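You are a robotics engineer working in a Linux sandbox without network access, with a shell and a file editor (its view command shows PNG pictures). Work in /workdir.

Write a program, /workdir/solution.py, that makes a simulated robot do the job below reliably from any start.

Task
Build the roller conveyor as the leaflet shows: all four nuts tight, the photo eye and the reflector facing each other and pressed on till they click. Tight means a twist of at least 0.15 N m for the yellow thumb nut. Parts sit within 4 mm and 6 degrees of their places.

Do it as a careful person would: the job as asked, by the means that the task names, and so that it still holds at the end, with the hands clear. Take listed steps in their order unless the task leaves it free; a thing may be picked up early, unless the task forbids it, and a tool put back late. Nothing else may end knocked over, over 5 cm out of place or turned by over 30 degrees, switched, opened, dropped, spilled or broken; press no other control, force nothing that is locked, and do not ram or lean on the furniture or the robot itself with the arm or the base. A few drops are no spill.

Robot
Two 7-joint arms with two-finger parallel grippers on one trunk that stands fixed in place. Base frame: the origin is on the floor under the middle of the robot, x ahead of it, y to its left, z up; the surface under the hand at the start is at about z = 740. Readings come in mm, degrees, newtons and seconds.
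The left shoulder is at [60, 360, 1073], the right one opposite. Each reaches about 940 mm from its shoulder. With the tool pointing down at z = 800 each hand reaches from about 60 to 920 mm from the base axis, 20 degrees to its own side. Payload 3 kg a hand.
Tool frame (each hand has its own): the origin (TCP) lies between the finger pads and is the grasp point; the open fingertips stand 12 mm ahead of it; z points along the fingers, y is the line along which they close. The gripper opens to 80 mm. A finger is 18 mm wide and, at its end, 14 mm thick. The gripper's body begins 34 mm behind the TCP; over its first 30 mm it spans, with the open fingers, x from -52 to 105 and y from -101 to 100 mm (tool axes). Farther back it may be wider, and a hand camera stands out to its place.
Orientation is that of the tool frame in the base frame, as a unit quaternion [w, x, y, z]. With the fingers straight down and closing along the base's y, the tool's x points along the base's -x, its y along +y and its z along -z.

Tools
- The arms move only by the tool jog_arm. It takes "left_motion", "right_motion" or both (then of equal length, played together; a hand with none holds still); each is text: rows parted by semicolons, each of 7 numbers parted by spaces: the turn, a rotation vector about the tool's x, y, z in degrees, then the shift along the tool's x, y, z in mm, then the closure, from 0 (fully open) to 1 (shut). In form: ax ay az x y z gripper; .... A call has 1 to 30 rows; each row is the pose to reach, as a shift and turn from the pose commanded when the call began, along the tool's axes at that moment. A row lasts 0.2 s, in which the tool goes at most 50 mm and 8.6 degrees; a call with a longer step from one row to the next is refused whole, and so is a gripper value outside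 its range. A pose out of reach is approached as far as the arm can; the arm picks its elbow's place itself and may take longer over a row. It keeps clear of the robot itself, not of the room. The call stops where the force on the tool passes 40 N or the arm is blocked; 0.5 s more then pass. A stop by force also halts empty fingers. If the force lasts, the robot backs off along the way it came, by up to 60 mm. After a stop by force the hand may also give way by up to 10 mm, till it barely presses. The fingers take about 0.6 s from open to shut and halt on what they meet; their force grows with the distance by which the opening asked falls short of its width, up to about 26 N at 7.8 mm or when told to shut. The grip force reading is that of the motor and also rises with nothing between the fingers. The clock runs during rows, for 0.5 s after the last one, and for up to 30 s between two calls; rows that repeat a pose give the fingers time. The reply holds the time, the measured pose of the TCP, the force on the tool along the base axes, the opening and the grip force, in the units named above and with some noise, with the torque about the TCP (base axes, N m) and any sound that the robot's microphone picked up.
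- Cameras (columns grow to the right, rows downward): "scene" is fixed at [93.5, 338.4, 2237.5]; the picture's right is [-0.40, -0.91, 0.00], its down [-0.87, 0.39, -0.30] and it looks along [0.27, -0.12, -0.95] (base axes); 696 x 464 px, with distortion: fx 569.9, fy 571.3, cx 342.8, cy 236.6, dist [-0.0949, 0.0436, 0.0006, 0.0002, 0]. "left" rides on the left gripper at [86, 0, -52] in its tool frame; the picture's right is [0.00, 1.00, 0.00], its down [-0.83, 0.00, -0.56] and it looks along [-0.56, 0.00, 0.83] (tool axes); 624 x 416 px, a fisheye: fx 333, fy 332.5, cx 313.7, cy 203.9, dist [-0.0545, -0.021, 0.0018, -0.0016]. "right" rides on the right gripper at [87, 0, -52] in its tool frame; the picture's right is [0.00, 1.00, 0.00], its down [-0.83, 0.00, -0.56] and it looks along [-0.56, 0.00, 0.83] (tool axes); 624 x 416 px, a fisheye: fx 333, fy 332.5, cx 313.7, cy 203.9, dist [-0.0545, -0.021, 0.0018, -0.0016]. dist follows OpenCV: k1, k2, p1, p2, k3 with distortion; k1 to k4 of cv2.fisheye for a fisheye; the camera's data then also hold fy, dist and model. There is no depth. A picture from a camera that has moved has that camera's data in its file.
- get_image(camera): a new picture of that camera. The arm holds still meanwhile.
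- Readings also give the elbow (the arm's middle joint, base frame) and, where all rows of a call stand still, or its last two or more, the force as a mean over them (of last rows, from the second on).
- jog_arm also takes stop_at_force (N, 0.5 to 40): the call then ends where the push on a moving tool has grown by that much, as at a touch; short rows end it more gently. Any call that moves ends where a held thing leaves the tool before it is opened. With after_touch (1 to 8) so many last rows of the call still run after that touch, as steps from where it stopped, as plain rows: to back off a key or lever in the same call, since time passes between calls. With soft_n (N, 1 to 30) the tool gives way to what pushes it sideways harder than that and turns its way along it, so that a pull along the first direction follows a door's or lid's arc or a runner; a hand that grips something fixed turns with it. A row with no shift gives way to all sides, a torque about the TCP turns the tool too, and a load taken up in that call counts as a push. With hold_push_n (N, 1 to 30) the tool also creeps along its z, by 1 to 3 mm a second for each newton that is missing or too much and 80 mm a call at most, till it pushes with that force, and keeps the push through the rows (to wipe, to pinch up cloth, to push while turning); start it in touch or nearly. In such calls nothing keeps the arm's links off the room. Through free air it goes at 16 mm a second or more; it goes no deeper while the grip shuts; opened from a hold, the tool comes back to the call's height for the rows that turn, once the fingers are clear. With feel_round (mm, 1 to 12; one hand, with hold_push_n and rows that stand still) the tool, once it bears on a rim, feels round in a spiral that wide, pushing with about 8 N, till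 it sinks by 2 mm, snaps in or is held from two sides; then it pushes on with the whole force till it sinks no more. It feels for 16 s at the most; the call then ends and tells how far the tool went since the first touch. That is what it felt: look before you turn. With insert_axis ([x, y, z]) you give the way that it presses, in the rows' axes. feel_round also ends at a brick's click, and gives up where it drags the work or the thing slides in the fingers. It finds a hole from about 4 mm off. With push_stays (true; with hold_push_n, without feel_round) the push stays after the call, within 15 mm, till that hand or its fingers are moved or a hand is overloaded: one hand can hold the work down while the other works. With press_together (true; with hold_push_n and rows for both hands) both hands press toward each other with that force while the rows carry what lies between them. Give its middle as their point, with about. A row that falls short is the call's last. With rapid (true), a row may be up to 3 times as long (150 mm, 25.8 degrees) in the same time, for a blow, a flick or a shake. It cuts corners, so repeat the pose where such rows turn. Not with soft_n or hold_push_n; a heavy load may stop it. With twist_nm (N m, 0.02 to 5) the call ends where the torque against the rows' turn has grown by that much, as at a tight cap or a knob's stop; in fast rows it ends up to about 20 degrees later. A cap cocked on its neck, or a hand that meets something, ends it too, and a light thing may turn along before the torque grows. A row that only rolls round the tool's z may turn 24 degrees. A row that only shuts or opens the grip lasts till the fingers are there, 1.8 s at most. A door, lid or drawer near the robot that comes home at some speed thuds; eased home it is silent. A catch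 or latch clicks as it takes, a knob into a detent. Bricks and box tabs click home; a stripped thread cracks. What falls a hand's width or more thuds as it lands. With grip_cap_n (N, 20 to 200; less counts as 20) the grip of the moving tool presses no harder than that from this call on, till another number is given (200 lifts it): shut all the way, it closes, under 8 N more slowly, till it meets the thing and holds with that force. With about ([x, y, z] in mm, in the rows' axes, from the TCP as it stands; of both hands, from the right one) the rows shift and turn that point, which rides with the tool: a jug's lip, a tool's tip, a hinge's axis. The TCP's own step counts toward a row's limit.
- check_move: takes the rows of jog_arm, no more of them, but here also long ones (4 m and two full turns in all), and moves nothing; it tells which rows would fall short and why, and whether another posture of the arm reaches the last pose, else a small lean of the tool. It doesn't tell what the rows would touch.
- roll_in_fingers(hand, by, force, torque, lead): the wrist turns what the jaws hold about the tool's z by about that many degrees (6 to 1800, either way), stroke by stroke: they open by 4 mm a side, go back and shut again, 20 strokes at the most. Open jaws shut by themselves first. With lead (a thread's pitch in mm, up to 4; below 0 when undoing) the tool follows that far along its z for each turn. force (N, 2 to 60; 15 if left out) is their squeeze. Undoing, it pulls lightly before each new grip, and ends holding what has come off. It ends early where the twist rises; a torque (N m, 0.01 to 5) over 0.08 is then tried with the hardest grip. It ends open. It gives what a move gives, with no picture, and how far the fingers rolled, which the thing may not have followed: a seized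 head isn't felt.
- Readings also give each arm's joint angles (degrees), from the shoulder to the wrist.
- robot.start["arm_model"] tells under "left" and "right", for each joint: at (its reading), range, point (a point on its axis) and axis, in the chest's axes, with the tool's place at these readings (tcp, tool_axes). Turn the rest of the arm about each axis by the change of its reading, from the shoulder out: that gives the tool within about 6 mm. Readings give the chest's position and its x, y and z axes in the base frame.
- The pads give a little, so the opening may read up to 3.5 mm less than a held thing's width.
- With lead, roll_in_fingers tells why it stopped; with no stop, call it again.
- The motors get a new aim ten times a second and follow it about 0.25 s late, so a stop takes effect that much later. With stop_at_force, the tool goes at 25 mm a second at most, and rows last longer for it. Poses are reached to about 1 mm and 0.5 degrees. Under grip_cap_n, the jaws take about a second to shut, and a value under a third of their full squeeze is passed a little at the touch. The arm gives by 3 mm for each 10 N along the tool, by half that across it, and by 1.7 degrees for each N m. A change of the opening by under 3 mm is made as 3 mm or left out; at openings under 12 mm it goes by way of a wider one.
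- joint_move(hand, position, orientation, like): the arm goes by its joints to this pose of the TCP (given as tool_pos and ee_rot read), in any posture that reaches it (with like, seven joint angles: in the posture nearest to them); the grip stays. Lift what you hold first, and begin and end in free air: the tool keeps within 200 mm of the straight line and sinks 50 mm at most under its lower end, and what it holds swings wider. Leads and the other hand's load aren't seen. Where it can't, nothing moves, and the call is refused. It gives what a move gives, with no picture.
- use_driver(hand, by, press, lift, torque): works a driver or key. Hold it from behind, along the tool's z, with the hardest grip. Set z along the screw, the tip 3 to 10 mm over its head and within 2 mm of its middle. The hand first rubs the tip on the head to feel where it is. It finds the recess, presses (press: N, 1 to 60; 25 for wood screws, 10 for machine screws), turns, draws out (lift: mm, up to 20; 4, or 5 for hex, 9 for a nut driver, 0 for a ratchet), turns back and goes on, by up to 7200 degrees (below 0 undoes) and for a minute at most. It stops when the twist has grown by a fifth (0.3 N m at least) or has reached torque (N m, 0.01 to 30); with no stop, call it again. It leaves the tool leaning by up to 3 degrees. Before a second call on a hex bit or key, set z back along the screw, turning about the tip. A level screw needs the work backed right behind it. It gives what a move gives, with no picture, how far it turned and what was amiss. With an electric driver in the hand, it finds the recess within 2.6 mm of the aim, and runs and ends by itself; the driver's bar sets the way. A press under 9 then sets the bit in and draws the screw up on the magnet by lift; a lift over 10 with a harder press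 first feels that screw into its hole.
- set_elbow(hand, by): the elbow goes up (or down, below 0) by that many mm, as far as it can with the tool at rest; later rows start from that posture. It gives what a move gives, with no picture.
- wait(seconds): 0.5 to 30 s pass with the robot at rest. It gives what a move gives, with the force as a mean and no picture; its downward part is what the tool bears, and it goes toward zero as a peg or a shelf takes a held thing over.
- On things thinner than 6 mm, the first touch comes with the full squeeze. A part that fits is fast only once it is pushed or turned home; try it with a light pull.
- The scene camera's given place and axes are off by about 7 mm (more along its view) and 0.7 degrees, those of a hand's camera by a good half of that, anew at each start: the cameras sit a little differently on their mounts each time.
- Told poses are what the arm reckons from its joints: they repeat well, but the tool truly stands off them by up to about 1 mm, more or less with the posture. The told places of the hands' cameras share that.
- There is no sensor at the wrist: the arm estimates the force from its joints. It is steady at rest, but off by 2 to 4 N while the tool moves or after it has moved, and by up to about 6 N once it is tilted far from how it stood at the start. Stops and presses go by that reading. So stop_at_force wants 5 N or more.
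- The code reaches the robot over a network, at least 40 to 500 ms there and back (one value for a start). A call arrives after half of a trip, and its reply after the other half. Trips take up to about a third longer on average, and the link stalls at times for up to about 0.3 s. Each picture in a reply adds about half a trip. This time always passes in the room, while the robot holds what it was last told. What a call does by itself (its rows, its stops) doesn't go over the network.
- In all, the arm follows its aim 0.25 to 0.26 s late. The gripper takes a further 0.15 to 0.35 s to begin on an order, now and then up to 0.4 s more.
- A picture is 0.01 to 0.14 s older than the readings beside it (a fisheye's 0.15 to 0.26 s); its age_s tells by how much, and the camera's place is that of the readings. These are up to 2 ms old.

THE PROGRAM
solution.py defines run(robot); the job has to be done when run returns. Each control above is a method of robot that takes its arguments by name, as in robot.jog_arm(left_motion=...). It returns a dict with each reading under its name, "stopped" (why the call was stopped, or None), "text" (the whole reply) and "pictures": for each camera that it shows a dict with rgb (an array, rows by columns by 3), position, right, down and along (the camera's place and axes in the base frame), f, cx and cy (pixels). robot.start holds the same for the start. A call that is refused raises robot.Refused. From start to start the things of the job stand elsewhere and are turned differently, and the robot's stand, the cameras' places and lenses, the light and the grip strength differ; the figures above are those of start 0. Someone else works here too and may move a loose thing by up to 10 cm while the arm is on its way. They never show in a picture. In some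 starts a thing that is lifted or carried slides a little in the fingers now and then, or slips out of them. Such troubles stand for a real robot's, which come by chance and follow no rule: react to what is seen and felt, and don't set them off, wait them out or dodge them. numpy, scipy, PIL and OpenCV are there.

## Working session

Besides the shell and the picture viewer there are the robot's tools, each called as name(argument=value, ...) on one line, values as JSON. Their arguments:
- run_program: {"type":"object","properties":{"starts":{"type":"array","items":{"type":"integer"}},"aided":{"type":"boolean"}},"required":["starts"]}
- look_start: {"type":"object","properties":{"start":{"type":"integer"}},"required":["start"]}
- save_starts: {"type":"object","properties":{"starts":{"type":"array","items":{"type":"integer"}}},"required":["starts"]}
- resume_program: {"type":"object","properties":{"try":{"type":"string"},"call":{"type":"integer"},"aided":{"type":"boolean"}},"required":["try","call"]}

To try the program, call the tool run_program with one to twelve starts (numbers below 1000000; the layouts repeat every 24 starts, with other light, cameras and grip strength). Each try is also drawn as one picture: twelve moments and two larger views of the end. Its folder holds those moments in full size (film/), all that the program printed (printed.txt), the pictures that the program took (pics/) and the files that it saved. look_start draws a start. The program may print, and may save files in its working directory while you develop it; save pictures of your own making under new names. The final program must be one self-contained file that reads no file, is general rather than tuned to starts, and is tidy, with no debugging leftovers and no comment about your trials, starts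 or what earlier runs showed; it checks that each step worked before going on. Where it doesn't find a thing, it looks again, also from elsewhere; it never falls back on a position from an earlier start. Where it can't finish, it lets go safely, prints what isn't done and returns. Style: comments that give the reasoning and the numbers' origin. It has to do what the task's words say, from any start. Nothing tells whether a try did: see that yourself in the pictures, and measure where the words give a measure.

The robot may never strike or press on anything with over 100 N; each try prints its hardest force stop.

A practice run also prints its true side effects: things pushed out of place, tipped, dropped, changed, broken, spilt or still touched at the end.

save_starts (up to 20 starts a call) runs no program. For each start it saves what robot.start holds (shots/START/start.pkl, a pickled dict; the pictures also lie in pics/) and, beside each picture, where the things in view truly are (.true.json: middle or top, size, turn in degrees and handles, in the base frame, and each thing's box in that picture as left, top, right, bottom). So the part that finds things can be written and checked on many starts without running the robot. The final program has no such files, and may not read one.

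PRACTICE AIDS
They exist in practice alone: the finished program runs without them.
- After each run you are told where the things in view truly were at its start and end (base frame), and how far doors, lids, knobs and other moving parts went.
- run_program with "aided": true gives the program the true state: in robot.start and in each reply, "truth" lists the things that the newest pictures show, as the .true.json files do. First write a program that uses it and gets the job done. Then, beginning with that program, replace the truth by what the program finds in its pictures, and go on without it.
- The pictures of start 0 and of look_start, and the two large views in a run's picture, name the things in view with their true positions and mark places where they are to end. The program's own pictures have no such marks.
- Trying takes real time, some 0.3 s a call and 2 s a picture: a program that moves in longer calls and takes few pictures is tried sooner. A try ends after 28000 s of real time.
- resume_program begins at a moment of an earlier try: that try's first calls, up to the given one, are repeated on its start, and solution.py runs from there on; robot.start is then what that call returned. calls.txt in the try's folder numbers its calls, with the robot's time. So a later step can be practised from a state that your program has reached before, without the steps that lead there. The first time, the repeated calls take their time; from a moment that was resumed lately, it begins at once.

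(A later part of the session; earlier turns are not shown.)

```bash
cd /workdir; cat src/70_lookout.py src/65_pilot.py
```

```text
class Lookout:
    """Keeps the site up to date by the hand cameras."""

    def __init__(self, site, arms, planner, pilot):
        self.site, self.arms, self.planner, self.pilot = site, arms, planner, pilot
        self.dice = np.random.default_rng(0)

    def look_from(self, arm, place, yaw, pitch):
        """A picture with the hand at this place, or as much nearer to its shoulder as its reach asks."""
        back = unit((arm.kin.shoulder - place) * (1, 1, 0))
        poses = np.array([pose(place + d * back, hand_down(yaw, pitch)) for d in range(0, 161, 20)])
        self.pilot.travel(arm, poses[np.argmax(self.planner.effort(arm, poses) < 4)])
        return arm.look()

    def look_at(self, point, earlier=(), distance=270.0, facing=Z):
        """A picture of a point from as near the direction `facing` as may be, and unlike the earlier ones."""
        site, choices = self.site, []
        turns = np.array([pose(R=hand_down(yaw, pitch) @ rot(X, side))
                          for yaw in range(-150, 181, 30) for pitch in (-27, -14, 0, 14) for side in (-16, 0, 16)])
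        sight = rot(Y, -27) @ Z             # the clear middle of the picture, between its rim and the fingers
        toward = -turns[:, :3, :3] @ sight
        cost = (np.degrees(np.arccos(np.clip(toward @ facing, -1, 1))) / 20) ** 2
        for view in earlier:
            cost += 12 * np.exp(-(norm(toward - unit(view.eye - point)) / 0.3) ** 2)
        around = point + 15 * np.array([X, -X, Y, -Y]) + 10 * Z
        screens = (site.frame + site.tall + all_boxes(site.mounted)).near(point, distance)
        cost += [10 * screens.hide(point + distance * d, around).mean() for d in toward]
        for arm in self.arms:
            poses = pose(point) @ turns @ pose(-arm.mount[:3, 3] - distance * sight)
            free = np.flatnonzero(hand_boxes(80).clearance(poses, site.obstacles(), 30.0) > 25) if not arm.load else []
            # Turning the hand and calling on the other arm take time.
            way = norm(poses[free, :3, 0] - arm.T[:3, 0]) / 3 + (apart(arm.T, PARK[arm.side])[0] < 10)
            choices += zip(cost[free] + way + self.planner.effort(arm, poses[free]), poses[free], [arm] * len(free))
        cost, T, arm = min(choices, key=lambda choice: choice[0], default=(np.inf, None, None))
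        if not np.isfinite(cost):
            return []
        self.pilot.travel(arm, T)
        if arm.width < 70:
            arm.fingers(80)
        return [arm.look()]

    def take_bearings(self):
        """Finds the frame, the bench and the leaflet, sets the cameras right, and reads the leaflet."""
        site, views = self.site, []
        self.pilot.park(*self.arms)
        site.plate = self.find_frame()
        site.tall = Boxes([box((160, 500), (-500, 500), (-PLATE_LEVEL, 255))]).moved(site.plate)
        x, y, _ = site.plate[:3, 3]
        for arm, side in zip(self.arms, (1, -1)):
            self.calibrate(arm, side)
            views += [self.look_from(arm, *spot) for spot in (((x - 70, y, 970), 0, -3), ((x + 70, y + 300 * side, 1090), 0, -8),
                                                             ((390, y + 300 * side, 1080), 0, -25))]
        site.frame = frame_boxes().moved(site.plate)
        self.measure_bench(views)
        for place in ((0, 0), (-60, 150), (-60, -150)):
            leaflet = find_leaflet(Chart(views, site.plate, BENCH, (60, 340), (-420, 420), site.frame), views, site.frame)
            if leaflet is not None:
                break
            views.append(self.look_from(self.arms[int(place[1] < 0)], (x + place[0], y + place[1], 1050), 0, 0))
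        else:
            raise Setback("the leaflet was not found")
        site.tall = leaflet_boxes(leaflet)
        panel, tries = apply(leaflet, (-20, -135, 47)), []
        for _ in range(4):
            tries += self.look_at(panel, tries, 260, unit(Z - 0.7 * leaflet[:3, 0]))
            reading = tries and read_leaflet(tries[-1], leaflet)
            if reading:
                return leaflet_steps(*reading)
        raise Setback("the leaflet could not be read")

    def find_frame(self):
        for place in ((620, 0), (480, 0), (560, 250), (560, -250)):
            plate, score = find_plate(self.look_from(self.arms[int(place[1] < 0)], (*place, 1080), 0, -18))
            if score > 0.3:
                return pose(plate[:3, 3], rot(Z, heading(plate[:3, 0])))
        raise Setback("the frame was not found")

    def calibrate(self, arm, side):
        """Sights the plate from five turns of the hand: it seems to wander by the camera's error on its mount."""
        site, views, seen = self.site, [], []
        for ahead, yaw, pitch in ((20, 0, -22), (-40, -70, 0), (-40, 0, 0), (-40, 70, 0), (-112, 0, 18),
                                  (-20, -35, -12), (-20, 35, -12), (-70, 0, 8)):
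            view = self.look_from(arm, (site.plate[0, 3] + ahead, site.plate[1, 3] + 20 * side, 945), yaw, pitch)
            plate, score = find_plate(view)
            views.append(view)
            if score > 0.3 and apart(plate, site.plate)[0] < 25:
                seen.append((view.T, plate))
            if len(seen) >= 4 and len(views) >= 5:
                break
        else:
            raise Setback(f"the {arm.side} camera does not show the plate")
        for _ in range(2):
            plate, error = fit_mount(seen)
            arm.mount = arm.mount @ error
            for view in views:
                view.T = view.T @ error
            seen = [(view.T, T) for view in views for T in [register(view, plate)[0]] if T is not None] or seen
        arm.bench = bench_shade(views, plate)
        if arm is self.arms[0]:
            site.plate = pose((*plate[:2, 3], BENCH + PLATE_LEVEL), plate[:3, :3])
        arm.bias = site.plate[:3, 3] - plate[:3, 3]
        arm.T, arm.aim = shifted(arm.T, arm.bias), shifted(arm.aim, arm.bias)

    def measure_bench(self, views):
        """The blue top's outline. Walls rise behind it and on its right; on its left stands another bench."""
        site = self.site
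        chart = Chart(views, site.plate, BENCH, (-450, 560), (-760, 760), site.frame)
        blue = ndimage.binary_opening(chart.shows(BENCH_BLUE) > 0.2, iterations=3)
        (near, far), (right, left) = (axis[blue.sum(k) > 40][[0, -1]] for axis, k in ((chart.xs, 1), (chart.ys, 0)))
        site.bench = chart.frame @ pose(((near + far) / 2, (right + left) / 2, 0)), np.array([far - near, left - right, 0]) / 2
        site.walls = Boxes([box((far - 12, far + 200), (right, left), (0, 1200)),
                            box((near - 600, far), (right - 200, right + 12), (0, 1200)),
                            box((near, far), (left + 70, left + 200), (0, 250))]).moved(chart.frame)

    def take_stock(self, shift=(0, 0)):
        """Goes over the whole bench in strips, and adds the things that are not yet known."""
        site, views = self.site, []
        T, half = site.bench
        for strip, y in enumerate(np.linspace(half[1] - 125, 125 - half[1], 5)):
            for x in np.arange(110 - half[0], half[0] - 100, 215)[::(-1) ** strip]:
                point = apply(T, (x + shift[0], y + shift[1], 10))
                while site.tall.gap(point) < 25:            # draw back into the lane before the leaflet
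                    point = point - 15 * T[:3, 0]
                views += self.look_at(point)
        self.add_things(views, T[:3, 3], half)

    def add_things(self, views, middle, half):
        site = self.site
        x, y, _ = apply(inv(site.plate), middle)
        screens = site.frame + site.tall + all_boxes(site.mounted)
        chart = Chart(views, site.plate, BENCH + 13, (x - half[0], x + half[0]), (y - half[1], y + half[1]), screens)
        site.loose += find_things(chart, views, site.missing(), site.loose + site.mounted, screens)

    def search(self):
        """Looks for the things that have gone: from above their last places, then from round about."""
        site = self.site
        while site.lost:
            kind, spot = site.lost.pop()
            wanted, views = site.missing()[kind], []
            for reach, angle in ((0, 0), (0, 0), (130, 0), (130, 90), (130, 180), (130, 270)):
                point = np.r_[spot[:2], BENCH + 10] + rot(Z, angle) @ X * reach
                if wanted and site.missing()[kind] == wanted and site.on_bench(point, -40):
                    views += self.look_at(point, views if not reach else ())
                    if views:
                        self.add_things(views, spot, (300, 300))

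    def refresh(self, views, spot, reach):
        """Fits anew the loose things round a spot, and strikes off those that are plainly gone."""
        site = self.site
        for thing in [t for t in site.loose if t.boxes().gap(spot) < reach and not any(t is arm.load for arm in self.arms)]:
            kind, screens = thing.kind, site.things(thing, *(t for t in site.loose if t.kind is TRAY))
            if kind.shape.exposure(views[-1], thing.T, screens) < 0.35:
                continue
            T, score = settle_on(kind, thing.T, views, screens, 2.0)
            if score < 0.65 or kind.shape.likeness(views[-1:], T, screens)[0] < 0.5:
                T, score = settle_on(kind, thing.T, views[-1:], screens, 6.0)
            if score > 0.55:
                thing.T = T
            elif kind is not TRAY and kind.shape.likeness(views[-1:], thing.T, screens)[0] < 0.5:
                site.strike_off(thing)

    def review(self, spot):
        """Checks the things round a spot where something unforeseen has happened."""
        views = self.look_at(np.r_[spot[:2], BENCH + 10])
        if views:
            self.refresh(views, spot, 170)

    def sight_load(self, arm, view):
        """Fits the held thing, if it shows. The pads centre and square it, but between them it may slide or turn."""
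        shape, T = arm.load.kind.shape, view.tool @ arm.grip
        fits = [fit(shape, T, [view], [slide, 0.4, slide, 0.2, turn, 0.3], view.tool[:3, :3])
                for slide, turn in ((0.8, 0.7), (4, 6))]
        scores = [np.sqrt(share * shape.likeness([view], T)[0]) for T, share in fits]
        best = int(scores[1] > scores[0] + 0.06)
        if scores[best] > 0.5:
            arm.grip = inv(view.tool) @ fits[best][0]
        return scores[best] > 0.5

    def sight_frame(self, view, otherwise):
        """The frame as it stands to the hand in this posture, with the arm's own error in it."""
        plate, _ = register(view, self.site.plate)
        return plate if plate is not None and apart(plate, self.site.plate)[0] < 5 else otherwise

    def sight_seat(self, thing, views):
        """Where a part that should be in its seat truly lies, and how well it shows there."""
        kind, screens = thing.kind, self.site.things(thing)
        doubt = [2, 2, 2, 0 if kind in ROLLERS else 2, 3, 0 if kind is NUT else 3]
        T, share = fit(kind.shape, thing.T, views, doubt, thing.T[:3, :3], screens)
        return T, np.sqrt(share * kind.shape.likeness(views, T, screens)[0])

    def check_seat(self, thing, views):
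        """Whether a mounted part sits within the task's 4 mm and 6 degrees, less the doubt of a picture.

        If it doesn't seem so even from two more sides, it counts as loose again."""
        site, spot = self.site, thing.T[:3, 3]
        for _ in range(3):
            T, score = self.sight_seat(thing, views)
            shift, turn = apart(T, thing.T)
            if score > 0.6 and shift < 3 and turn < 4:
                return True
            if len(views) < 3:
                views = views + self.look_at(spot, views, 220)
        site.mounted.remove(thing)
        site.loose.append(thing)
        thing.T = T
        if score < 0.6:
            site.strike_off(thing)
        return False
class Pilot:
    """Takes the hands through free air. One arm works at a time while the other waits at its side."""

    def __init__(self, site, arms):
        self.site, self.arms = site, arms

    def travel(self, arm, T):
        self.park(*(other for other in self.arms if other is not arm))
        self.fly(arm, T)

    def park(self, *arms):
        for arm in sorted(arms, key=lambda arm: abs(arm.T[1, 3])):
            if apart(arm.T, PARK[arm.side])[0] > 10:
                self.fly(arm, PARK[arm.side])

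    def fly(self, arm, T):
        """Straight up, across at the lowest height that is clear, and straight down to T."""
        site = self.site
        # If need be, it leaves it to the robot to keep one arm off the other.
        for around, level, inward in product((site.around(arm), site.tall + site.walls), range(860, 1141, 40), (0, 100)):
            up, over = raised(arm.aim, level), raised(T, level)
            # Beside a wall or the leaflet the hand first draws in, to have room for turning.
            start, end = (shifted(P, inward * unit(((480, 0, 0) - P[:3, 3]) * (1, 1, 0))) for P in (up, over))
            sides = np.array([shifted(P, share * (Q - P)[:3, 3]) for P, Q in ((up, start), (over, end)) for share in (0, 0.3, 0.6, 1)])
            if not self.is_clear(arm, sides, around):
                continue
            (first,), _ = arm.kin.solve(start[None], arm.q)
            last, reached = arm.kin.solve(np.array([end, over]))
            if not (reached.all() and self.can_swing(arm, first, last[0], around)):
                continue
            self.straight(arm, up, start)
            if self.can_swing(arm, arm.q, last[0], around):
                # Hops of at most 60 degrees a joint keep the arm close to the path that was checked.
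                hops = int(np.abs((last[0] - arm.q) * (1, 1, 1, 1, 1, 1, 0.5)).max() / 60) + 1
                for q in np.linspace(arm.q, last[0], hops + 1)[1:-1]:
                    arm.swing(arm.kin.poses(q[None])[0], q)
                arm.swing(end, last[0])
                return self.straight(arm, over, T)
        raise Setback(f"the {arm.side} arm has no free way")

    @staticmethod
    def straight(arm, *poses):
        for T in poses:
            if apart(arm.aim, T)[0] > 0.5:
                arm.move(T, 150)

    def is_clear(self, arm, poses, around):
        body = arm.body()
        return (body.clearance(poses, self.site.things(arm.load), 18.0).min() > 17
                and body.clearance(poses, around + COLUMNS, 1.0).min() > 0)

    def can_swing(self, arm, first, last, around):
        path = np.linspace(first, last, int(np.abs(last - first).max() / 3) + 2)
        return arm.kin.gap(path, around).min() > -10 and self.is_clear(arm, arm.kin.poses(path), around)
```

```bash
cd /workdir; cat src/60_planner.py
```

```text
PARK = {"left": pose((380, 420, 1100), hand_down(0, -10)), "right": pose((380, -370, 1100), hand_down(0, -10))}
GROUND = Boxes([box((-2000, 2000), (-2000, 2000), (BENCH - 200, BENCH))])
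COLUMNS = Boxes(box((-100, 150), (y - 90, y + 90), (BENCH, 1160)) for y in (-360, 360))      # under the shoulders
FINGER_PLAY = 6.0       # the least by which the fingers open wider than a part that they come down on


class Site:
    """What is known of the bench and the things on it."""

    def __init__(self):
        self.plate = self.bench = None
        self.loose, self.mounted = [], []
        # Until they are found, the frame counts as a layer all over the bench and the leaflet as its far part.
        self.frame = Boxes([box((0, 1200), (-900, 900), (BENCH, 860))])
        self.tall = Boxes([box((780, 1200), (-900, 900), (BENCH, 1005))])
        self.walls = Boxes()
        self.lost = []          # where things were last that have gone from their places
        self.doubts = []        # spots round which things may not lie as they are noted

    def things(self, *but):
        return self.frame + self.tall + all_boxes(t for t in self.loose + self.mounted if t not in but)

    def obstacles(self, *but):
        return self.things(*but) + self.walls + COLUMNS

    def around(self, arm, below=15):
        """What an arm's links may meet: the tall things, and the other arm where it waits, with some room below."""
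        other = PARK["right" if arm.side == "left" else "left"]
        return self.tall + self.walls + Boxes([box((-330, 115), (-110, 110), (-below, 330))]).moved(pose(other[:3, 3]))

    def on_bench(self, points, margin):
        T, half = self.bench
        return (np.abs(apply(inv(T), points))[..., :2] < half[:2] - margin).all(-1)

    def strike_off(self, thing):
        self.loose.remove(thing)
        self.lost.append((thing.kind, thing.T[:3, 3]))

    def missing(self):
        return {kind: kind.count - sum(t.kind is kind for t in self.loose + self.mounted) for kind in (TRAY,) + PARTS}


Carry = namedtuple("Carry", "cost thing arm width take target")     # take: the hand's pose; target: the part's
Push = namedtuple("Push", "cost thing arm start stroke")


class Planner:
    """Chooses grips and pushes. Everything stands on the bench, so a free pose is free from above too."""

    def __init__(self, site, arms):
        self.site, self.arms = site, arms
        self.dice = np.random.default_rng(0)

    def effort(self, arm, poses):
        """A cost for the arm's posture at each pose; infinite where it doesn't reach or has no room."""
        costs = np.full(len(poses), np.inf)
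        near = np.flatnonzero(norm(poses[:, :3, 3] - 207 * poses[:, :3, 2] - arm.kin.shoulder) < 830)
        if len(near):
            q, reached = arm.kin.solve(poses[near])
            # An arm that worked under the other one could not rise from there.
            costs[near] = np.where(reached & (arm.kin.gap(q, self.site.around(arm, 360)) > 10), arm.kin.strain(q), np.inf)
        return costs

    def holds(self, kind, T, obstacles, usable=True, least=1.5, seated=False):
        """For each arm and each of the kind's grips: the cost of holding a part at the pose T, and the hand's pose."""
        H = T @ kind.twins[:, None] @ kind.grips
        cost = np.where((lean(H) < 62) & usable, kind.costs + (lean(H) / 45) ** 2, np.inf)
        own = kind.shape.boxes.moved(T) + GROUND
        for width in set(kind.widths):
            mine = np.isfinite(cost) & (kind.widths == width)
            # The seats leave little room by design, but there the hand's place is known best.
            hand = hand_boxes(width + (2 if seated else FINGER_PLAY))
            room = hand.clearance(H[mine], obstacles, 8.0)
            free = room > (0.5 if seated else least)
            free[free] = hand.clearance(H[mine][free], own, 2.0) > (0.5 if seated else 1.4)
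            cost[mine] += np.where(free, (0.5 if seated else 3) * (1 - room / 8) ** 2, np.inf)
        some, grips, result = np.isfinite(cost), np.arange(len(kind.grips)), {}
        for arm in self.arms:
            total = cost.copy()
            total[some] += self.effort(arm, H[some])
            result[arm] = total.min(0), H[total.argmin(0), grips]
        return result

    def seat_holds(self, kind, seat):
        return self.holds(kind, self.site.plate @ seat, self.site.obstacles(), kind.mounts, seated=True)

    def takes(self, thing, T, obstacles):
        return self.holds(thing.kind, T, obstacles, least=1.5 + min(thing.misses, 4))

    def link(self, thing, takes, puts):
        """The cheapest way to take a thing and put it down with one arm in one grip, or None."""
        costs = np.array([takes[arm][0] + puts[arm][0] - thing.kind.costs for arm in self.arms])
        a, k = self.choose(costs, thing)
        if not np.isfinite(costs[a, k]):
            return None
        take, put = takes[self.arms[a]][1][k], puts[self.arms[a]][1][k]
        return Carry(costs[a, k] + thing.misses, thing, self.arms[a], thing.kind.widths[k], take, put @ inv(take) @ thing.T)

    def choose(self, costs, thing):
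        """The cheapest arm and way; after failures partly by chance, so that the same is not tried for ever."""
        luck = self.dice.random(costs.shape) + self.dice.random((len(costs), 1))
        return np.unravel_index((costs + max(thing.misses - 1, 0) * luck).argmin(), costs.shape)

    def worth(self, thing, T, obstacles, seat=None):
        """The cost of taking a thing at the pose T, and of mounting it: 5 more if that needs a change of grip."""
        takes = self.takes(thing, T, obstacles)
        taking = min(costs.min() for costs, _ in takes.values())
        direct = self.link(thing, takes, seat) if seat else None
        return min(direct.cost if direct else np.inf, taking + (5 if seat else 0))

    def free_places(self, kind, obstacles, away_from=None):
        """Spot by spot, the best first: the poses in which a part could lie there on the open bench."""
        site = self.site
        spots = sheet(pose((*site.plate[:2, 3], BENCH + 5), site.plate[:3, :3]),
                      np.arange(-300, 301, 15.0), np.arange(-510, 511, 15.0)).reshape(-1, 3)
        spots = spots[site.on_bench(spots, 45) & (away_from.boxes().gap(spots) > 150 if away_from else True)]
        room = obstacles.gap(spots)
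        # Open ground is best, and near the frame both arms reach.
        merit = np.where(room > 32, np.minimum(room, 75) / 25 - norm(spots - site.plate[:3, 3]) / 200, -np.inf)
        rests = kind.rests[:2] + [UPRIGHT] if kind in SENSORS else kind.rests[:1]
        yaws = range(0, 30 if kind is NUT else 360 if kind in SENSORS else 180, 30)
        while np.isfinite(merit).any():
            spot = spots[merit.argmax()]
            merit[norm(spots - spot) < 60] = -np.inf
            poses = np.array([kind.lying(site.plate[:3, :3] @ rot(Z, yaw) @ rest, *spot[:2]) for rest, yaw in product(rests, yaws)])
            free = kind.shape.boxes.clearance(poses, obstacles) > 15
            if away_from:
                free &= kind.shape.boxes.clearance(poses, away_from.boxes(), 141.0) > 140
            yield [T for T in poses[free] if site.on_bench(apply(T, kind.corners), 25).all()]

    def set_aside(self, thing, seat=None, away_from=None):
        """Carries a thing to a free spot: one from which it can be mounted, or one out of another's way."""
        kind, obstacles = thing.kind, self.site.obstacles(thing)
        takes = self.takes(thing, thing.T, obstacles)
        usable = np.isfinite(np.minimum(*(costs for costs, _ in takes.values())))
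        best = None
        for tried, poses in zip(range(14 * usable.any()), self.free_places(kind, obstacles, away_from)):
            if best and best.cost < 4 + tried:
                break
            for T in poses:
                carry = self.link(thing, takes, self.holds(kind, T, obstacles, usable, 4.0))
                if not carry or (best and carry.cost > best.cost):
                    continue
                onward = self.link(thing, self.holds(kind, T, obstacles, least=5.0), seat) if seat else None
                if onward or not seat:
                    best = cheapest([best, carry._replace(cost=carry.cost + (onward.cost if onward else 0))])
        return best

    def resting_place(self, arm):
        """A pose on the open bench into which the arm can bring its load as it holds it now."""
        thing, obstacles = arm.load, self.site.obstacles(arm.load)
        hand = hand_boxes(arm.width + FINGER_PLAY)
        for poses in self.free_places(thing.kind, obstacles):
            targets = (np.reshape(poses, (-1, 1, 4, 4)) @ thing.kind.twins).reshape(-1, 4, 4)
            hands = targets @ inv(arm.grip)
            costs = self.effort(arm, hands) + (lean(hands) / 30) ** 2
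            costs[(hand.clearance(hands, obstacles, 6.0) < 5) | (hand.clearance(hands, GROUND, 1.0) < 0.5)] = np.inf
            # After a failure some spots are passed over, as an unseen thing may lie in the best one.
            if costs.min(initial=np.inf) < 6 and self.dice.random() * (1 + thing.misses) < 1.5:
                return targets[costs.argmin()]
        return thing.T

    def pushes(self, thing, T, obstacles):
        """For each side of a part at the pose T, the pushes that are free, from the shortest to the longest."""
        kind, hand, least = thing.kind, hand_boxes(0), 1.0 + 0.5 * min(thing.misses, 3)
        lengths = np.array([12, 24, 36, 50, 65, 80, 100, 120, 145, 170, 200.0])
        own = kind.shape.boxes.moved(T) + GROUND
        for yaw in range(0, 360, 45 if kind is NUT else 90):
            D = level_frame(T) @ pose(R=rot(Z, yaw))
            way = D[:3, 0]
            # The part may graze things on its way, as it may do already where it lies.
            places = np.array([shifted(T, length * way) for length in np.r_[0, lengths]])
            room = kind.shape.boxes.clearance(places, obstacles, 1.0)
            free = (room[1:] > min(room[0], 0) - 2.5) & [self.site.on_bench(apply(P, kind.corners), 20).all() for P in places[1:]]
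            if not free[0]:
                continue
            starts, costs = pushing_poses(*(kind.bulk if kind is NUT else np.abs(D[:3, :3].T @ T[:3, :3]) @ kind.bulk).round(1))
            starts = D @ starts
            good = hand.clearance(starts, obstacles, 2.6) > least
            good[good] = hand.clearance(starts[good], own, 1.1) > 1
            good[good] = hand.clearance(shifted_all(starts[good], 3 * way), own, 0.0) > -0.5
            starts, costs = starts[good], costs[good]
            efforts = np.array([self.effort(arm, starts) for arm in self.arms])
            best = np.argsort(costs + efforts.min(0))[:40]
            starts, costs, efforts = starts[best], costs[best], efforts[:, best]
            room, side = hand.clearance(starts, obstacles, 6.0), []
            for length in lengths[:np.cumprod(free).sum()]:
                ends = shifted_all(starts, (length + 3) * way)
                room = np.minimum(room, hand.clearance(ends, obstacles, 6.0))
                efforts = np.maximum(efforts, [self.effort(arm, ends) for arm in self.arms])
                total = np.where(room > least, costs + efforts + 2 * (1 - room / 6) ** 2 + length / 80, np.inf)
                if not np.isfinite(total).any():
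                    break
                a, k = self.choose(total, thing)
                side.append(Push(total[a, k] + thing.misses, thing, self.arms[a], starts[k], (length + 3) * way))
            yield side

    def free_by_pushing(self, thing, T, obstacles, seat=None, depth=1):
        """The first of at most `depth` pushes after which the thing can be gripped, or None."""
        options = []
        for side in self.pushes(thing, T, obstacles):
            for push in side if depth == 1 else side[::-3]:
                there = shifted(T, push.stroke - 3 * unit(push.stroke))
                if depth == 1:
                    rest = self.worth(thing, there, obstacles, seat)
                else:
                    rest = (self.free_by_pushing(thing, there, obstacles, seat, depth - 1) or [np.inf])[0]
                options.append(push._replace(cost=push.cost + rest))
                if rest < 2:
                    break
        return cheapest(options)

    def next_move(self, things, seat_pose):
        """What to do next to get one of the things into the seat, and whether that move mounts it."""
        site = self.site
        seat = self.seat_holds(things[0].kind, seat_pose)
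        direct = cheapest(self.link(t, self.takes(t, t.T, site.obstacles(t)), seat) for t in things)
        if direct and direct.cost < 7:
            return direct, True
        move = cheapest(self.set_aside(t, seat) for t in things)
        if not move or move.cost > 9:
            pushes = [self.free_by_pushing(t, t.T, site.obstacles(t), seat) for t in things]
            # A push has to bring a gain, or a thing might go to and fro.
            move = cheapest([move] + [p for p in pushes if p and p.cost < self.worth(p.thing, p.thing.T, site.obstacles(p.thing), seat)])
        if direct and (not move or direct.cost < move.cost + 3):
            return direct, True
        return move, False

    def precaution(self, kind, seats):
        """A move that frees a thing which would be boxed in once the parts of this step are in their seats."""
        site = self.site
        later = site.obstacles(*(t for t in site.loose if t.kind is not TRAY)) + all_boxes(Thing(kind, site.plate @ S) for S in seats)
        for thing in site.loose:
            if thing.kind is not TRAY and not self.obtainable(thing, later):
                move = self.set_aside(thing) or self.free_by_pushing(thing, thing.T, site.obstacles(thing))
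                if move:
                    return move
        return None

    def obtainable(self, thing, obstacles):
        return np.isfinite(self.worth(thing, thing.T, obstacles)) or self.free_by_pushing(thing, thing.T, obstacles)

    def make_room(self, things):
        """A move for things that can be neither gripped nor pushed free as they lie."""
        site = self.site
        pairs = [(thing.boxes().clearance(np.eye(4)[None], other.boxes(), 200.0)[0], thing, other)
                 for thing in things for other in site.loose if other is not thing and other.kind is not TRAY]
        pairs = [pair[1:] for pair in sorted(pairs, key=lambda pair: pair[0]) if pair[0] < 130]
        for thing, other in pairs:
            move = self.obtainable(thing, site.obstacles(thing, other)) and self.set_aside(other, away_from=thing)
            if move:
                return move
        move = None
        for thing in things:
            move = move or self.free_by_pushing(thing, thing.T, site.obstacles(thing), depth=2)
        for thing, other in pairs:
            move = move or self.set_aside(other, away_from=thing)
        for _, other in pairs:
            if not np.isfinite(self.worth(other, other.T, site.obstacles(other))):
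                move = move or self.free_by_pushing(other, other.T, site.obstacles(other))
        return move


@cache
def pushing_poses(length, width, height):
    """Poses of the shut hand 3 mm behind a box of these half sizes, to push it along x, with their costs."""
    pads = np.array(list(product(np.linspace(-9, 9, 13), np.linspace(-14, 14, 15), np.linspace(-7, 12, 20))))
    slants = (0, -10, 10, -20, 20, -30, 30, -40, 40)
    poses, costs = [], []
    for yaw, sideways, forward in product(range(0, 360, 90), slants[:7], slants):
        R = rot(X, sideways) @ rot(Y, forward) @ hand_down(yaw)
        points = pads @ R.T
        # The least depth still clears the plate behind a rail; pushed higher up than it is long, a part tips.
        for depth in (d for d in (3.3, 6.5, 9.2, 17, 32) if 2 < 2 * height - d < 2 * length):
            up = height - depth - points[:, 2].min()
            low = points[points[:, 2] + up < height]
            front = low[low[:, 0] > low[:, 0].max() - 1, 1]
            if np.ptp(front) > min(10, width):          # pushed at one point, it would turn
                poses.append(pose((-length - 3 - low[:, 0].max(), -(front.min() + front.max()) / 2, up), R))
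                costs.append((sideways / 25) ** 2 + (forward / 40) ** 2 + 4 / depth)
    return np.array(poses).reshape(-1, 4, 4), np.array(costs)


def cheapest(moves):
    return min((move for move in moves if move and np.isfinite(move.cost)), key=lambda move: move.cost, default=None)


def shifted_all(poses, d):
    return pose(d) @ poses
```

```bash
cd /workdir; cat src/50_parts.py src/55_search.py
```

```text
UPRIGHT = np.eye(3)


class Kind:
    """A sort of part.

    rests: the turns in which it can lie; twins: the turns that leave it looking the same;
    bulk: the half sizes of its body without pins or tabs; grips: (the hand's pose in the part's
    frame, the width between the pads, a cost, whether the part can be mounted in this grip);
    rise: how far over its seat it is clear of the frame; push: the force that seats it."""

    def __init__(self, name, count, colour, shape, rests, twins=(UPRIGHT,), bulk=(), grips=(), rise=0.0, push=0.0):
        self.name, self.count, self.colour, self.shape, self.rests = name, count, colour, shape, rests
        self.twins = np.array([pose(R=R) for R in twins])
        self.bulk, self.rise, self.push = np.array(bulk, float), rise, push
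        self.grips, self.widths, self.costs, self.mounts = (np.array([grip[i] for grip in grips]) for i in range(4))
        self.corners = np.vstack([apply(B, half * CORNERS) for B, half in shape.boxes.items])

    def lying(self, R, x=0.0, y=0.0, level=BENCH):
        return pose((x, y, level - (self.corners @ R[2]).min()), R)


PITCHES = (0, -15, 15, -30, 30, -45, 45)
END_FOR_END = (UPRIGHT, rot(Z, 180))


def roller(name, count, colour):
    ends = [drum(radius, X, sorted((s * a, s * b)), tint)
            for s in (-1, 1) for radius, a, b, tint in ((10.4, 40, 43, BLACK), (3, 43, 56.5, ANY))]
    # With the TCP 5 mm over the axle the fingers just pass between two rollers in their slots.
    grips = [(pose((x, 0, z), hand_down(0, pitch)), 22, (x / 35) ** 2 + (z - 5) / 4, True)
             for x in (0, -14, 14, -28, 28) for z in (5, 7) for pitch in PITCHES]
    return Kind(name, count, colour, Shape(drum(11, X, (-40, 40), colour), *ends), [UPRIGHT],
                [rot(X, roll) @ R for roll in (0, -8, 8, -15, 15) for R in END_FOR_END], (43, 11, 11), grips, 17, 6)


def sensor(name, colour, shape, face, thickness):
    """The sensors lie on their sides and stand on the posts, so the hand takes them at a slant."""
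    def around(centre, R, width, cost, mounts):
        return [(pose(centre, R @ rot(Y, pitch)) @ pose((0, 0, -6.5)), width, cost, mounts) for pitch in range(0, 360, 15)]

    grips = []
    for R in END_FOR_END:
        for z, cost in ((4.5, 0), (9, 0.4)):
            grips += around((face, 0, z), R @ rot(Z, 90), thickness, cost, True)
            grips += around((0, 0, z), R, 24, cost, True)
    for R in (rot(X, 90), rot(X, -90)):
        grips += around((0, 0, 0), R, 42, 0.5, False)
    rests = [rot(Y, 90) @ rot(Z, turn) for turn in (90, -90, 0, 180)] + [UPRIGHT, rot(X, 180)]
    return Kind(name, 1, colour, shape, rests, bulk=(12 + 2 * face, 12, 21), grips=grips, rise=15, push=15)


# The parts as measured in close pictures. Long ones lie along their x; the two sensors stand along
# their z and look along their x.
BLUE_ROLLER, GREY_ROLLER = roller("blue roller", 2, BLUE), roller("grey roller", 6, GREY)
RAIL = Kind(
    "guide rail", 2, WHITE,
    Shape(block((-148, 148), (-7, 7), (-8, 8), WHITE),
          *(drum(3.7, Z, (z - 0.1, z + 0.1), ANY, (x, 0, 0)) for x in (-114, 114) for z in (-8, 8))),
    [UPRIGHT, rot(X, 90)], END_FOR_END, (148, 7, 8),
    # Held off its middle toward the camera, the rail shows its near hole in the picture.
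    [(pose((x, 0, 9), hand_down(0, pitch)), 14, ((x + 30) / 35) ** 2, x < 0 and abs(pitch) < 20)
     for x in (-38, -54, -70, 0) for pitch in PITCHES], 28, 8)
NUT = Kind(
    "thumb nut", 4, YELLOW,
    Shape(drum(11.9, Z, (-3, 8), YELLOW), drum(8, Z, (-8, -3), ANY), drum(3.1, Z, (8, 8.1), ANY)),
    [UPRIGHT, rot(X, 180), rot(Y, 90)], [rot(Z, yaw) for yaw in range(0, 360, 10)], (12.3, 12.3, 8),
    [(pose((0, 0, z), hand_down(0, pitch)), 24.6, (z - 7) / 4, pitch == 0) for z in (7, 9.5) for pitch in PITCHES], 13, 5)
STOP = Kind(
    "end stop", 1, RED,
    Shape(block((-45, 45), (-10, 10), (-23.7, 23.7), RED),
          *(block(xs, (-4, 4), (-12.9, 3.4), RED) for xs in ((-58, -45), (45, 58)))),
    [UPRIGHT, rot(X, 90), rot(X, 180)], END_FOR_END, (45, 10, 23.7),
    [(pose((x, 0, 17), hand_down(0, pitch)), 20, (x / 20) ** 2, abs(x) < 20 and abs(pitch) < 20)
     for x in (0, -16, 16, -32, 32) for pitch in PITCHES], 18, 15)
EYE = sensor("photo eye", BLACK, Shape(
    block((-11.8, 11.8), (-11.6, 11.6), (-20.8, 20), BLACK, 1.2), drum(9, X, (11.8, 16), RED, (0, 0, 7))), 2.1, 27.8)
REFLECTOR = sensor("reflector", ORANGE, Shape(
    block((-11.8, 11.8), (-11.6, 11.6), (-20.8, -11), ORANGE, 1.2), block((-6.6, 6.8), (-11.6, 11.6), (-11, 20), ORANGE, 0.8),
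    block((6.8, 7.1), (-10, 10), (-7.5, 19), GREY)), 0.2, 13.7)
TRAY = Kind("tray", 2, WOOD, Shape(block((-90, 90), (-39, 39), (-4, 4), WOOD)), [UPRIGHT])
TRAY_PEGS = Boxes(box((-80, 80), ys, (4, 9)) for ys in ((-37, -25), (25, 37)))
ROLLERS, SENSORS = (BLUE_ROLLER, GREY_ROLLER), (REFLECTOR, EYE)
PARTS = (RAIL, STOP, REFLECTOR, NUT, BLUE_ROLLER, GREY_ROLLER, EYE)


class Thing:
    def __init__(self, kind, T):
        self.kind, self.T = kind, T
        self.misses = 0         # failed tries to take it; each asks for more room at the next

    def boxes(self):
        return (self.kind.shape.boxes + (TRAY_PEGS if self.kind is TRAY else Boxes())).moved(self.T)


def all_boxes(things):
    return sum((thing.boxes() for thing in things), Boxes())


def leaflet_steps(blue_slots, reflector_side):
    """Steps 2 to 7 of the leaflet: for each sort of part its seats in the frame, in working order."""
    # Each grey roller goes next to one that is in, so that few have to pass between two neighbours.
    grey_slots = sorted(set(range(8)) - set(blue_slots), key=lambda i: min(abs(i - j) for j in blue_slots))
    middle = np.mean(STUD_Y)

    def post(side):
        return [pose((side * POST_X, POST_Y, POST_SEAT + 21), rot(Z, 90 + 90 * side))]

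    return [(BLUE_ROLLER, [pose((0, SLOT_Y[i], AXLE)) for i in blue_slots]),
            (GREY_ROLLER, [pose((0, SLOT_Y[i], AXLE)) for i in grey_slots]),
            (RAIL, [pose((x, middle, BAR_TOP + 8), rot(Z, 90)) for x in (BAR_X, -BAR_X)]),
            (NUT, [pose((x, y, BAR_TOP + 24)) for x in (BAR_X, -BAR_X) for y in STUD_Y]),
            (STOP, [pose((0, STOP_Y, STOP_SEAT + 23.7))]),
            (REFLECTOR, post(reflector_side)), (EYE, post(-reflector_side))]
class Chart:
    """The pictures laid over one another on a level, in the frame's axes, to search for outlines in."""
    STEP = 2.0

    def __init__(self, views, plate, level, xs, ys, screens):
        self.xs, self.ys = np.arange(*xs, self.STEP), np.arange(*ys, self.STEP)
        self.frame = pose((*plate[:2, 3], level), plate[:3, :3])
        points = sheet(self.frame, self.xs, self.ys)
        self.layers = []
        for view in views:
            toward = view.eye - points
            # A steep, near view shows a thing best and displaces its top least.
            weight = view.sees(points, screens) * (toward[..., 2] / norm(toward)) ** 6 * (400 / toward[..., 2]) ** 2
            self.layers.append((view, view.project(points), weight.astype(np.float32)))
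        self.weight = sum(layer[2] for layer in self.layers)

    def shows(self, *colours):
        """From 1 where one of the colours shows to -1 where none does; 0 where nothing was seen."""
        total = sum(weight * view.sample(np.minimum(sum(view.tint[c] for c in colours), 1), uv)
                    for view, uv, weight in self.layers)
        return (2 * total - self.weight) / (self.weight + 1e-3)

    def peaks(self, image, stencil, reach, yaws, count, least):
        """The poses at which stencil(x, y) fits the image best, with their scores."""
        grid = np.arange(-reach, reach + 1, self.STEP)
        best, turn = np.full(image.shape, -9, np.float32), np.zeros(image.shape)
        for yaw in yaws:
            kernel = stencil(*(sheet(np.eye(4), grid, grid) @ rot(Z, yaw)).transpose(2, 0, 1)[:2])
            score = cv2.filter2D(image, -1, kernel.astype(np.float32), borderType=cv2.BORDER_CONSTANT)
            turn[score > best] = yaw
            best = np.maximum(best, score)
        tops = np.argwhere((best == ndimage.maximum_filter(best, 9)) & (best > least))
        tops = sorted(map(tuple, tops), key=lambda k: -best[k])[:count]
        return [self.frame @ pose((self.xs[i], self.ys[j], 0), rot(Z, turn[i, j])) for i, j in tops]


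def patch(length, width):
    """A stencil for a patch of this size that stands apart; a perfect fit scores 1."""
    def stencil(x, y):
        out = np.maximum(np.abs(x) - length / 2, np.abs(y) - width / 2)
        inside, around = out < -1, (out > 3) & (out < 9)
        return 0.65 * inside / inside.sum() - 0.35 * around / around.sum()
    return stencil


def best_views(views, point, screens, count=3):
    def merit(view):
        toward = view.eye - point
        around = point + 14 * np.array([X, -X, Y, -Y, Z])
        return view.sees(around, screens).mean() ** 3 * (toward[2] / norm(toward)) ** 2 / norm(toward)
    ranked = sorted(((merit(view), i) for i, view in enumerate(views)), reverse=True)
    return [views[i] for m, i in ranked[:count] if m > 0.08 * ranked[0][0]]


def laid_flat(kind, T):
    """The pose T set squarely on the bench or on a tray, or None if it leans or lies at another height."""
    up = max((T[:3, :3] @ rest[2] for rest in kind.rests), key=lambda up: up[2])
    for level in (BENCH, BENCH + 8):
        flat = kind.lying(rot(np.cross(up, Z), np.degrees(1)) @ T[:3, :3], *T[:2, 3], level)
        if norm(up[:2]) < 0.045 and abs(flat[2, 3] - T[2, 3]) < 3:
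            return flat
    return None


def settle_on(kind, T, views, screens, doubt=4.0):
    """Fits a loose thing near the pose T. Returns its pose and how well it shows there (0 to 1)."""
    axes = level_frame(T)[:3, :3]
    spin = 0 if kind is NUT and abs(T[2, 2]) > 0.9 else min(25 * doubt / np.abs(kind.corners).max(), 12)
    flat, share = laid_flat(kind, T), 0.0
    # Height and tilt show only in two views or more. A roller often has an end on a tray.
    if flat is None or kind in ROLLERS and len(views) > 1:
        free = 3 if len(views) > 1 else 0.5
        T, share = fit(kind.shape, T, views, [doubt, doubt, free, 0 if kind in ROLLERS else free, free, spin], axes, screens)
        flat = laid_flat(kind, T)
    if flat is not None:
        T, share = fit(kind.shape, flat, views, [doubt, doubt, 0.3, 0, 0, spin], axes, screens)
    return T, np.sqrt(share * kind.shape.likeness(views, T, screens)[0])


def recognise(kind, spot, views, screens):
    """The best pose of this kind of thing at a spot that the chart suggests, and its score."""
    views = best_views(views, spot[:3, 3], screens)
    if not views:
        return spot, 0.0
    yaws = range(0, 360, 20) if kind in SENSORS else (0, 180) if kind is STOP else (0,)
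    levels = (BENCH, BENCH + 8) if kind in ROLLERS else (BENCH,)
    guesses = [kind.lying(spot[:3, :3] @ rot(Z, yaw) @ rest, *spot[:2, 3], level)
               for rest in kind.rests for yaw in yaws for level in levels]
    if len(guesses) > 8:
        guesses = sorted(guesses, key=lambda T: -kind.shape.likeness(views[:2], T, screens, alone=True)[0])[:8]
    fits = [settle_on(kind, T, views, screens) for T in guesses]
    return max(fits, key=lambda f: f[1] + 0.02 * (abs(f[0][2] @ np.r_[kind.rests[0][2], 0]) > 0.9))


def find_things(chart, views, wanted, known, screens):
    """Searches the chart for wanted[kind] more things of each kind, apart from those already known."""
    found = []
    for kind, count in wanted.items():
        if count <= 0:
            continue
        length, width = np.abs(kind.rests[0] @ np.ptp(kind.corners, axis=0))[:2]
        length = length if kind in (RAIL, NUT, TRAY) or kind in SENSORS else 88
        yaws = (0,) if kind is NUT else np.arange(0, 180, min(500 / length, 15))
        image = chart.shows(kind.colour)
        taken = all_boxes(t for t in known + found if t.kind is not TRAY)
        points = sheet(chart.frame, chart.xs, chart.ys)
        for B, half in taken.items:
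            image[(np.abs((points - B[:3, 3]) @ B[:3, :3]) < half + 3 + 20 * np.abs(B[2, :3])).all(-1)] = 0 if kind is TRAY else -0.3
        spots = chart.peaks(image, patch(length, width), 2 * int(np.hypot(length, width) / 4) + 12, yaws, 2 * count + 4, 0.3)
        for spot in spots:
            others = all_boxes(t for t in known + found if (t.kind is TRAY) == (kind is TRAY))
            if count and others.gap(spot[:3, 3] - 5 * Z) > 4:
                T, score = recognise(kind, spot, views, screens + (Boxes() if kind is not TRAY else taken))
                possible = others.gap(T[:3, 3]) > 4 and kind.shape.boxes.clearance(T[None], screens)[0] > -6
                if possible and score > (0.45 if kind is TRAY else 0.56):       # rollers cover part of a tray
                    found.append(Thing(kind, T))
                    found[-1].score = score
                    count -= 1
    return found


LEAFLET = Shape(block((0, 2), (-210.5, 210.5), (0, 297), WHITE))        # an A3 sheet, leaning back 28 degrees


def find_leaflet(chart, views, screens):
    """The leaflet's pose, by its lower edge: white behind it, and bench before it and beside it."""
    def stencil(x, y):
        inside = (np.abs(y) < 208) & (x > 1) & (x < 14)
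        around = ((np.abs(y) < 208) & (x < -1) & (x > -9)) | ((np.abs(np.abs(y) - 228) < 14) & (np.abs(x) < 14))
        return 0.5 * inside / inside.sum() - 0.5 * around / around.sum()

    fits = [fit(LEAFLET, pose((*spot[:2, 3], BENCH), spot[:3, :3] @ rot(Y, 28.3)), views, [3, 6, 0, 0, 0.3, 1.2], screens=screens)
            for spot in chart.peaks(chart.shows(WHITE, GREY), stencil, 246, np.arange(-35, 36, 1.0), 2, 0.4)]
    T, share = max(fits, key=lambda f: f[1], default=(None, 0))
    return T if share > 0.5 else None


def read_leaflet(view, leaflet):
    """From the panel FROM ABOVE: the slots of the blue rollers, and the side (x) of the reflector's post.

    The panel draws the frame at 0.345 of its size, and its four yellow nuts serve as marks."""
    def on_panel(x, y, shift):
        drawn = np.stack(np.broadcast_arrays(0, 0.345 * y - 135.2, 0.345 * x + 46.7), -1)
        return apply(leaflet, drawn + shift)

    def colour_at(image, points):
        return view.sample(image, view.project(points)) * view.sees(points)

    shifts = np.array(list(product([0], np.arange(-12, 12.1, 0.5), np.arange(-8, 8.1, 0.5))))
    nuts = np.array([(x + a, y + b) for x in (-BAR_X, BAR_X) for y in STUD_Y for a, b in ((7, 0), (-7, 0), (0, 7), (0, -7))])
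    shade = shades(view.rgb) - view.bench.astype(np.float32)
    blueness = shade[..., 1] - shade[..., 0] + 0.37
    marks = -colour_at(blueness, on_panel(*nuts.T, shifts[:, None])).clip(-1, 0).reshape(-1, 4, 4).mean(2)
    k = marks.sum(1).argmax()
    slots = colour_at(blueness, on_panel(np.arange(-30, 31, 5.0), SLOT_Y[:, None], shifts[k])).mean(1)
    posts = colour_at(blueness, on_panel(np.array([[-POST_X], [POST_X]]), POST_Y + np.arange(-6, 7, 3.0), shifts[k])).mean(1)
    order = np.argsort(-slots)
    if marks[k].min() < 0.25 or slots[order[1]] - slots[order[2]] < 0.25 or abs(posts[0] - posts[1]) < 0.3:
        return None
    return sorted(order[:2]), 1 if posts[1] < posts[0] else -1
```

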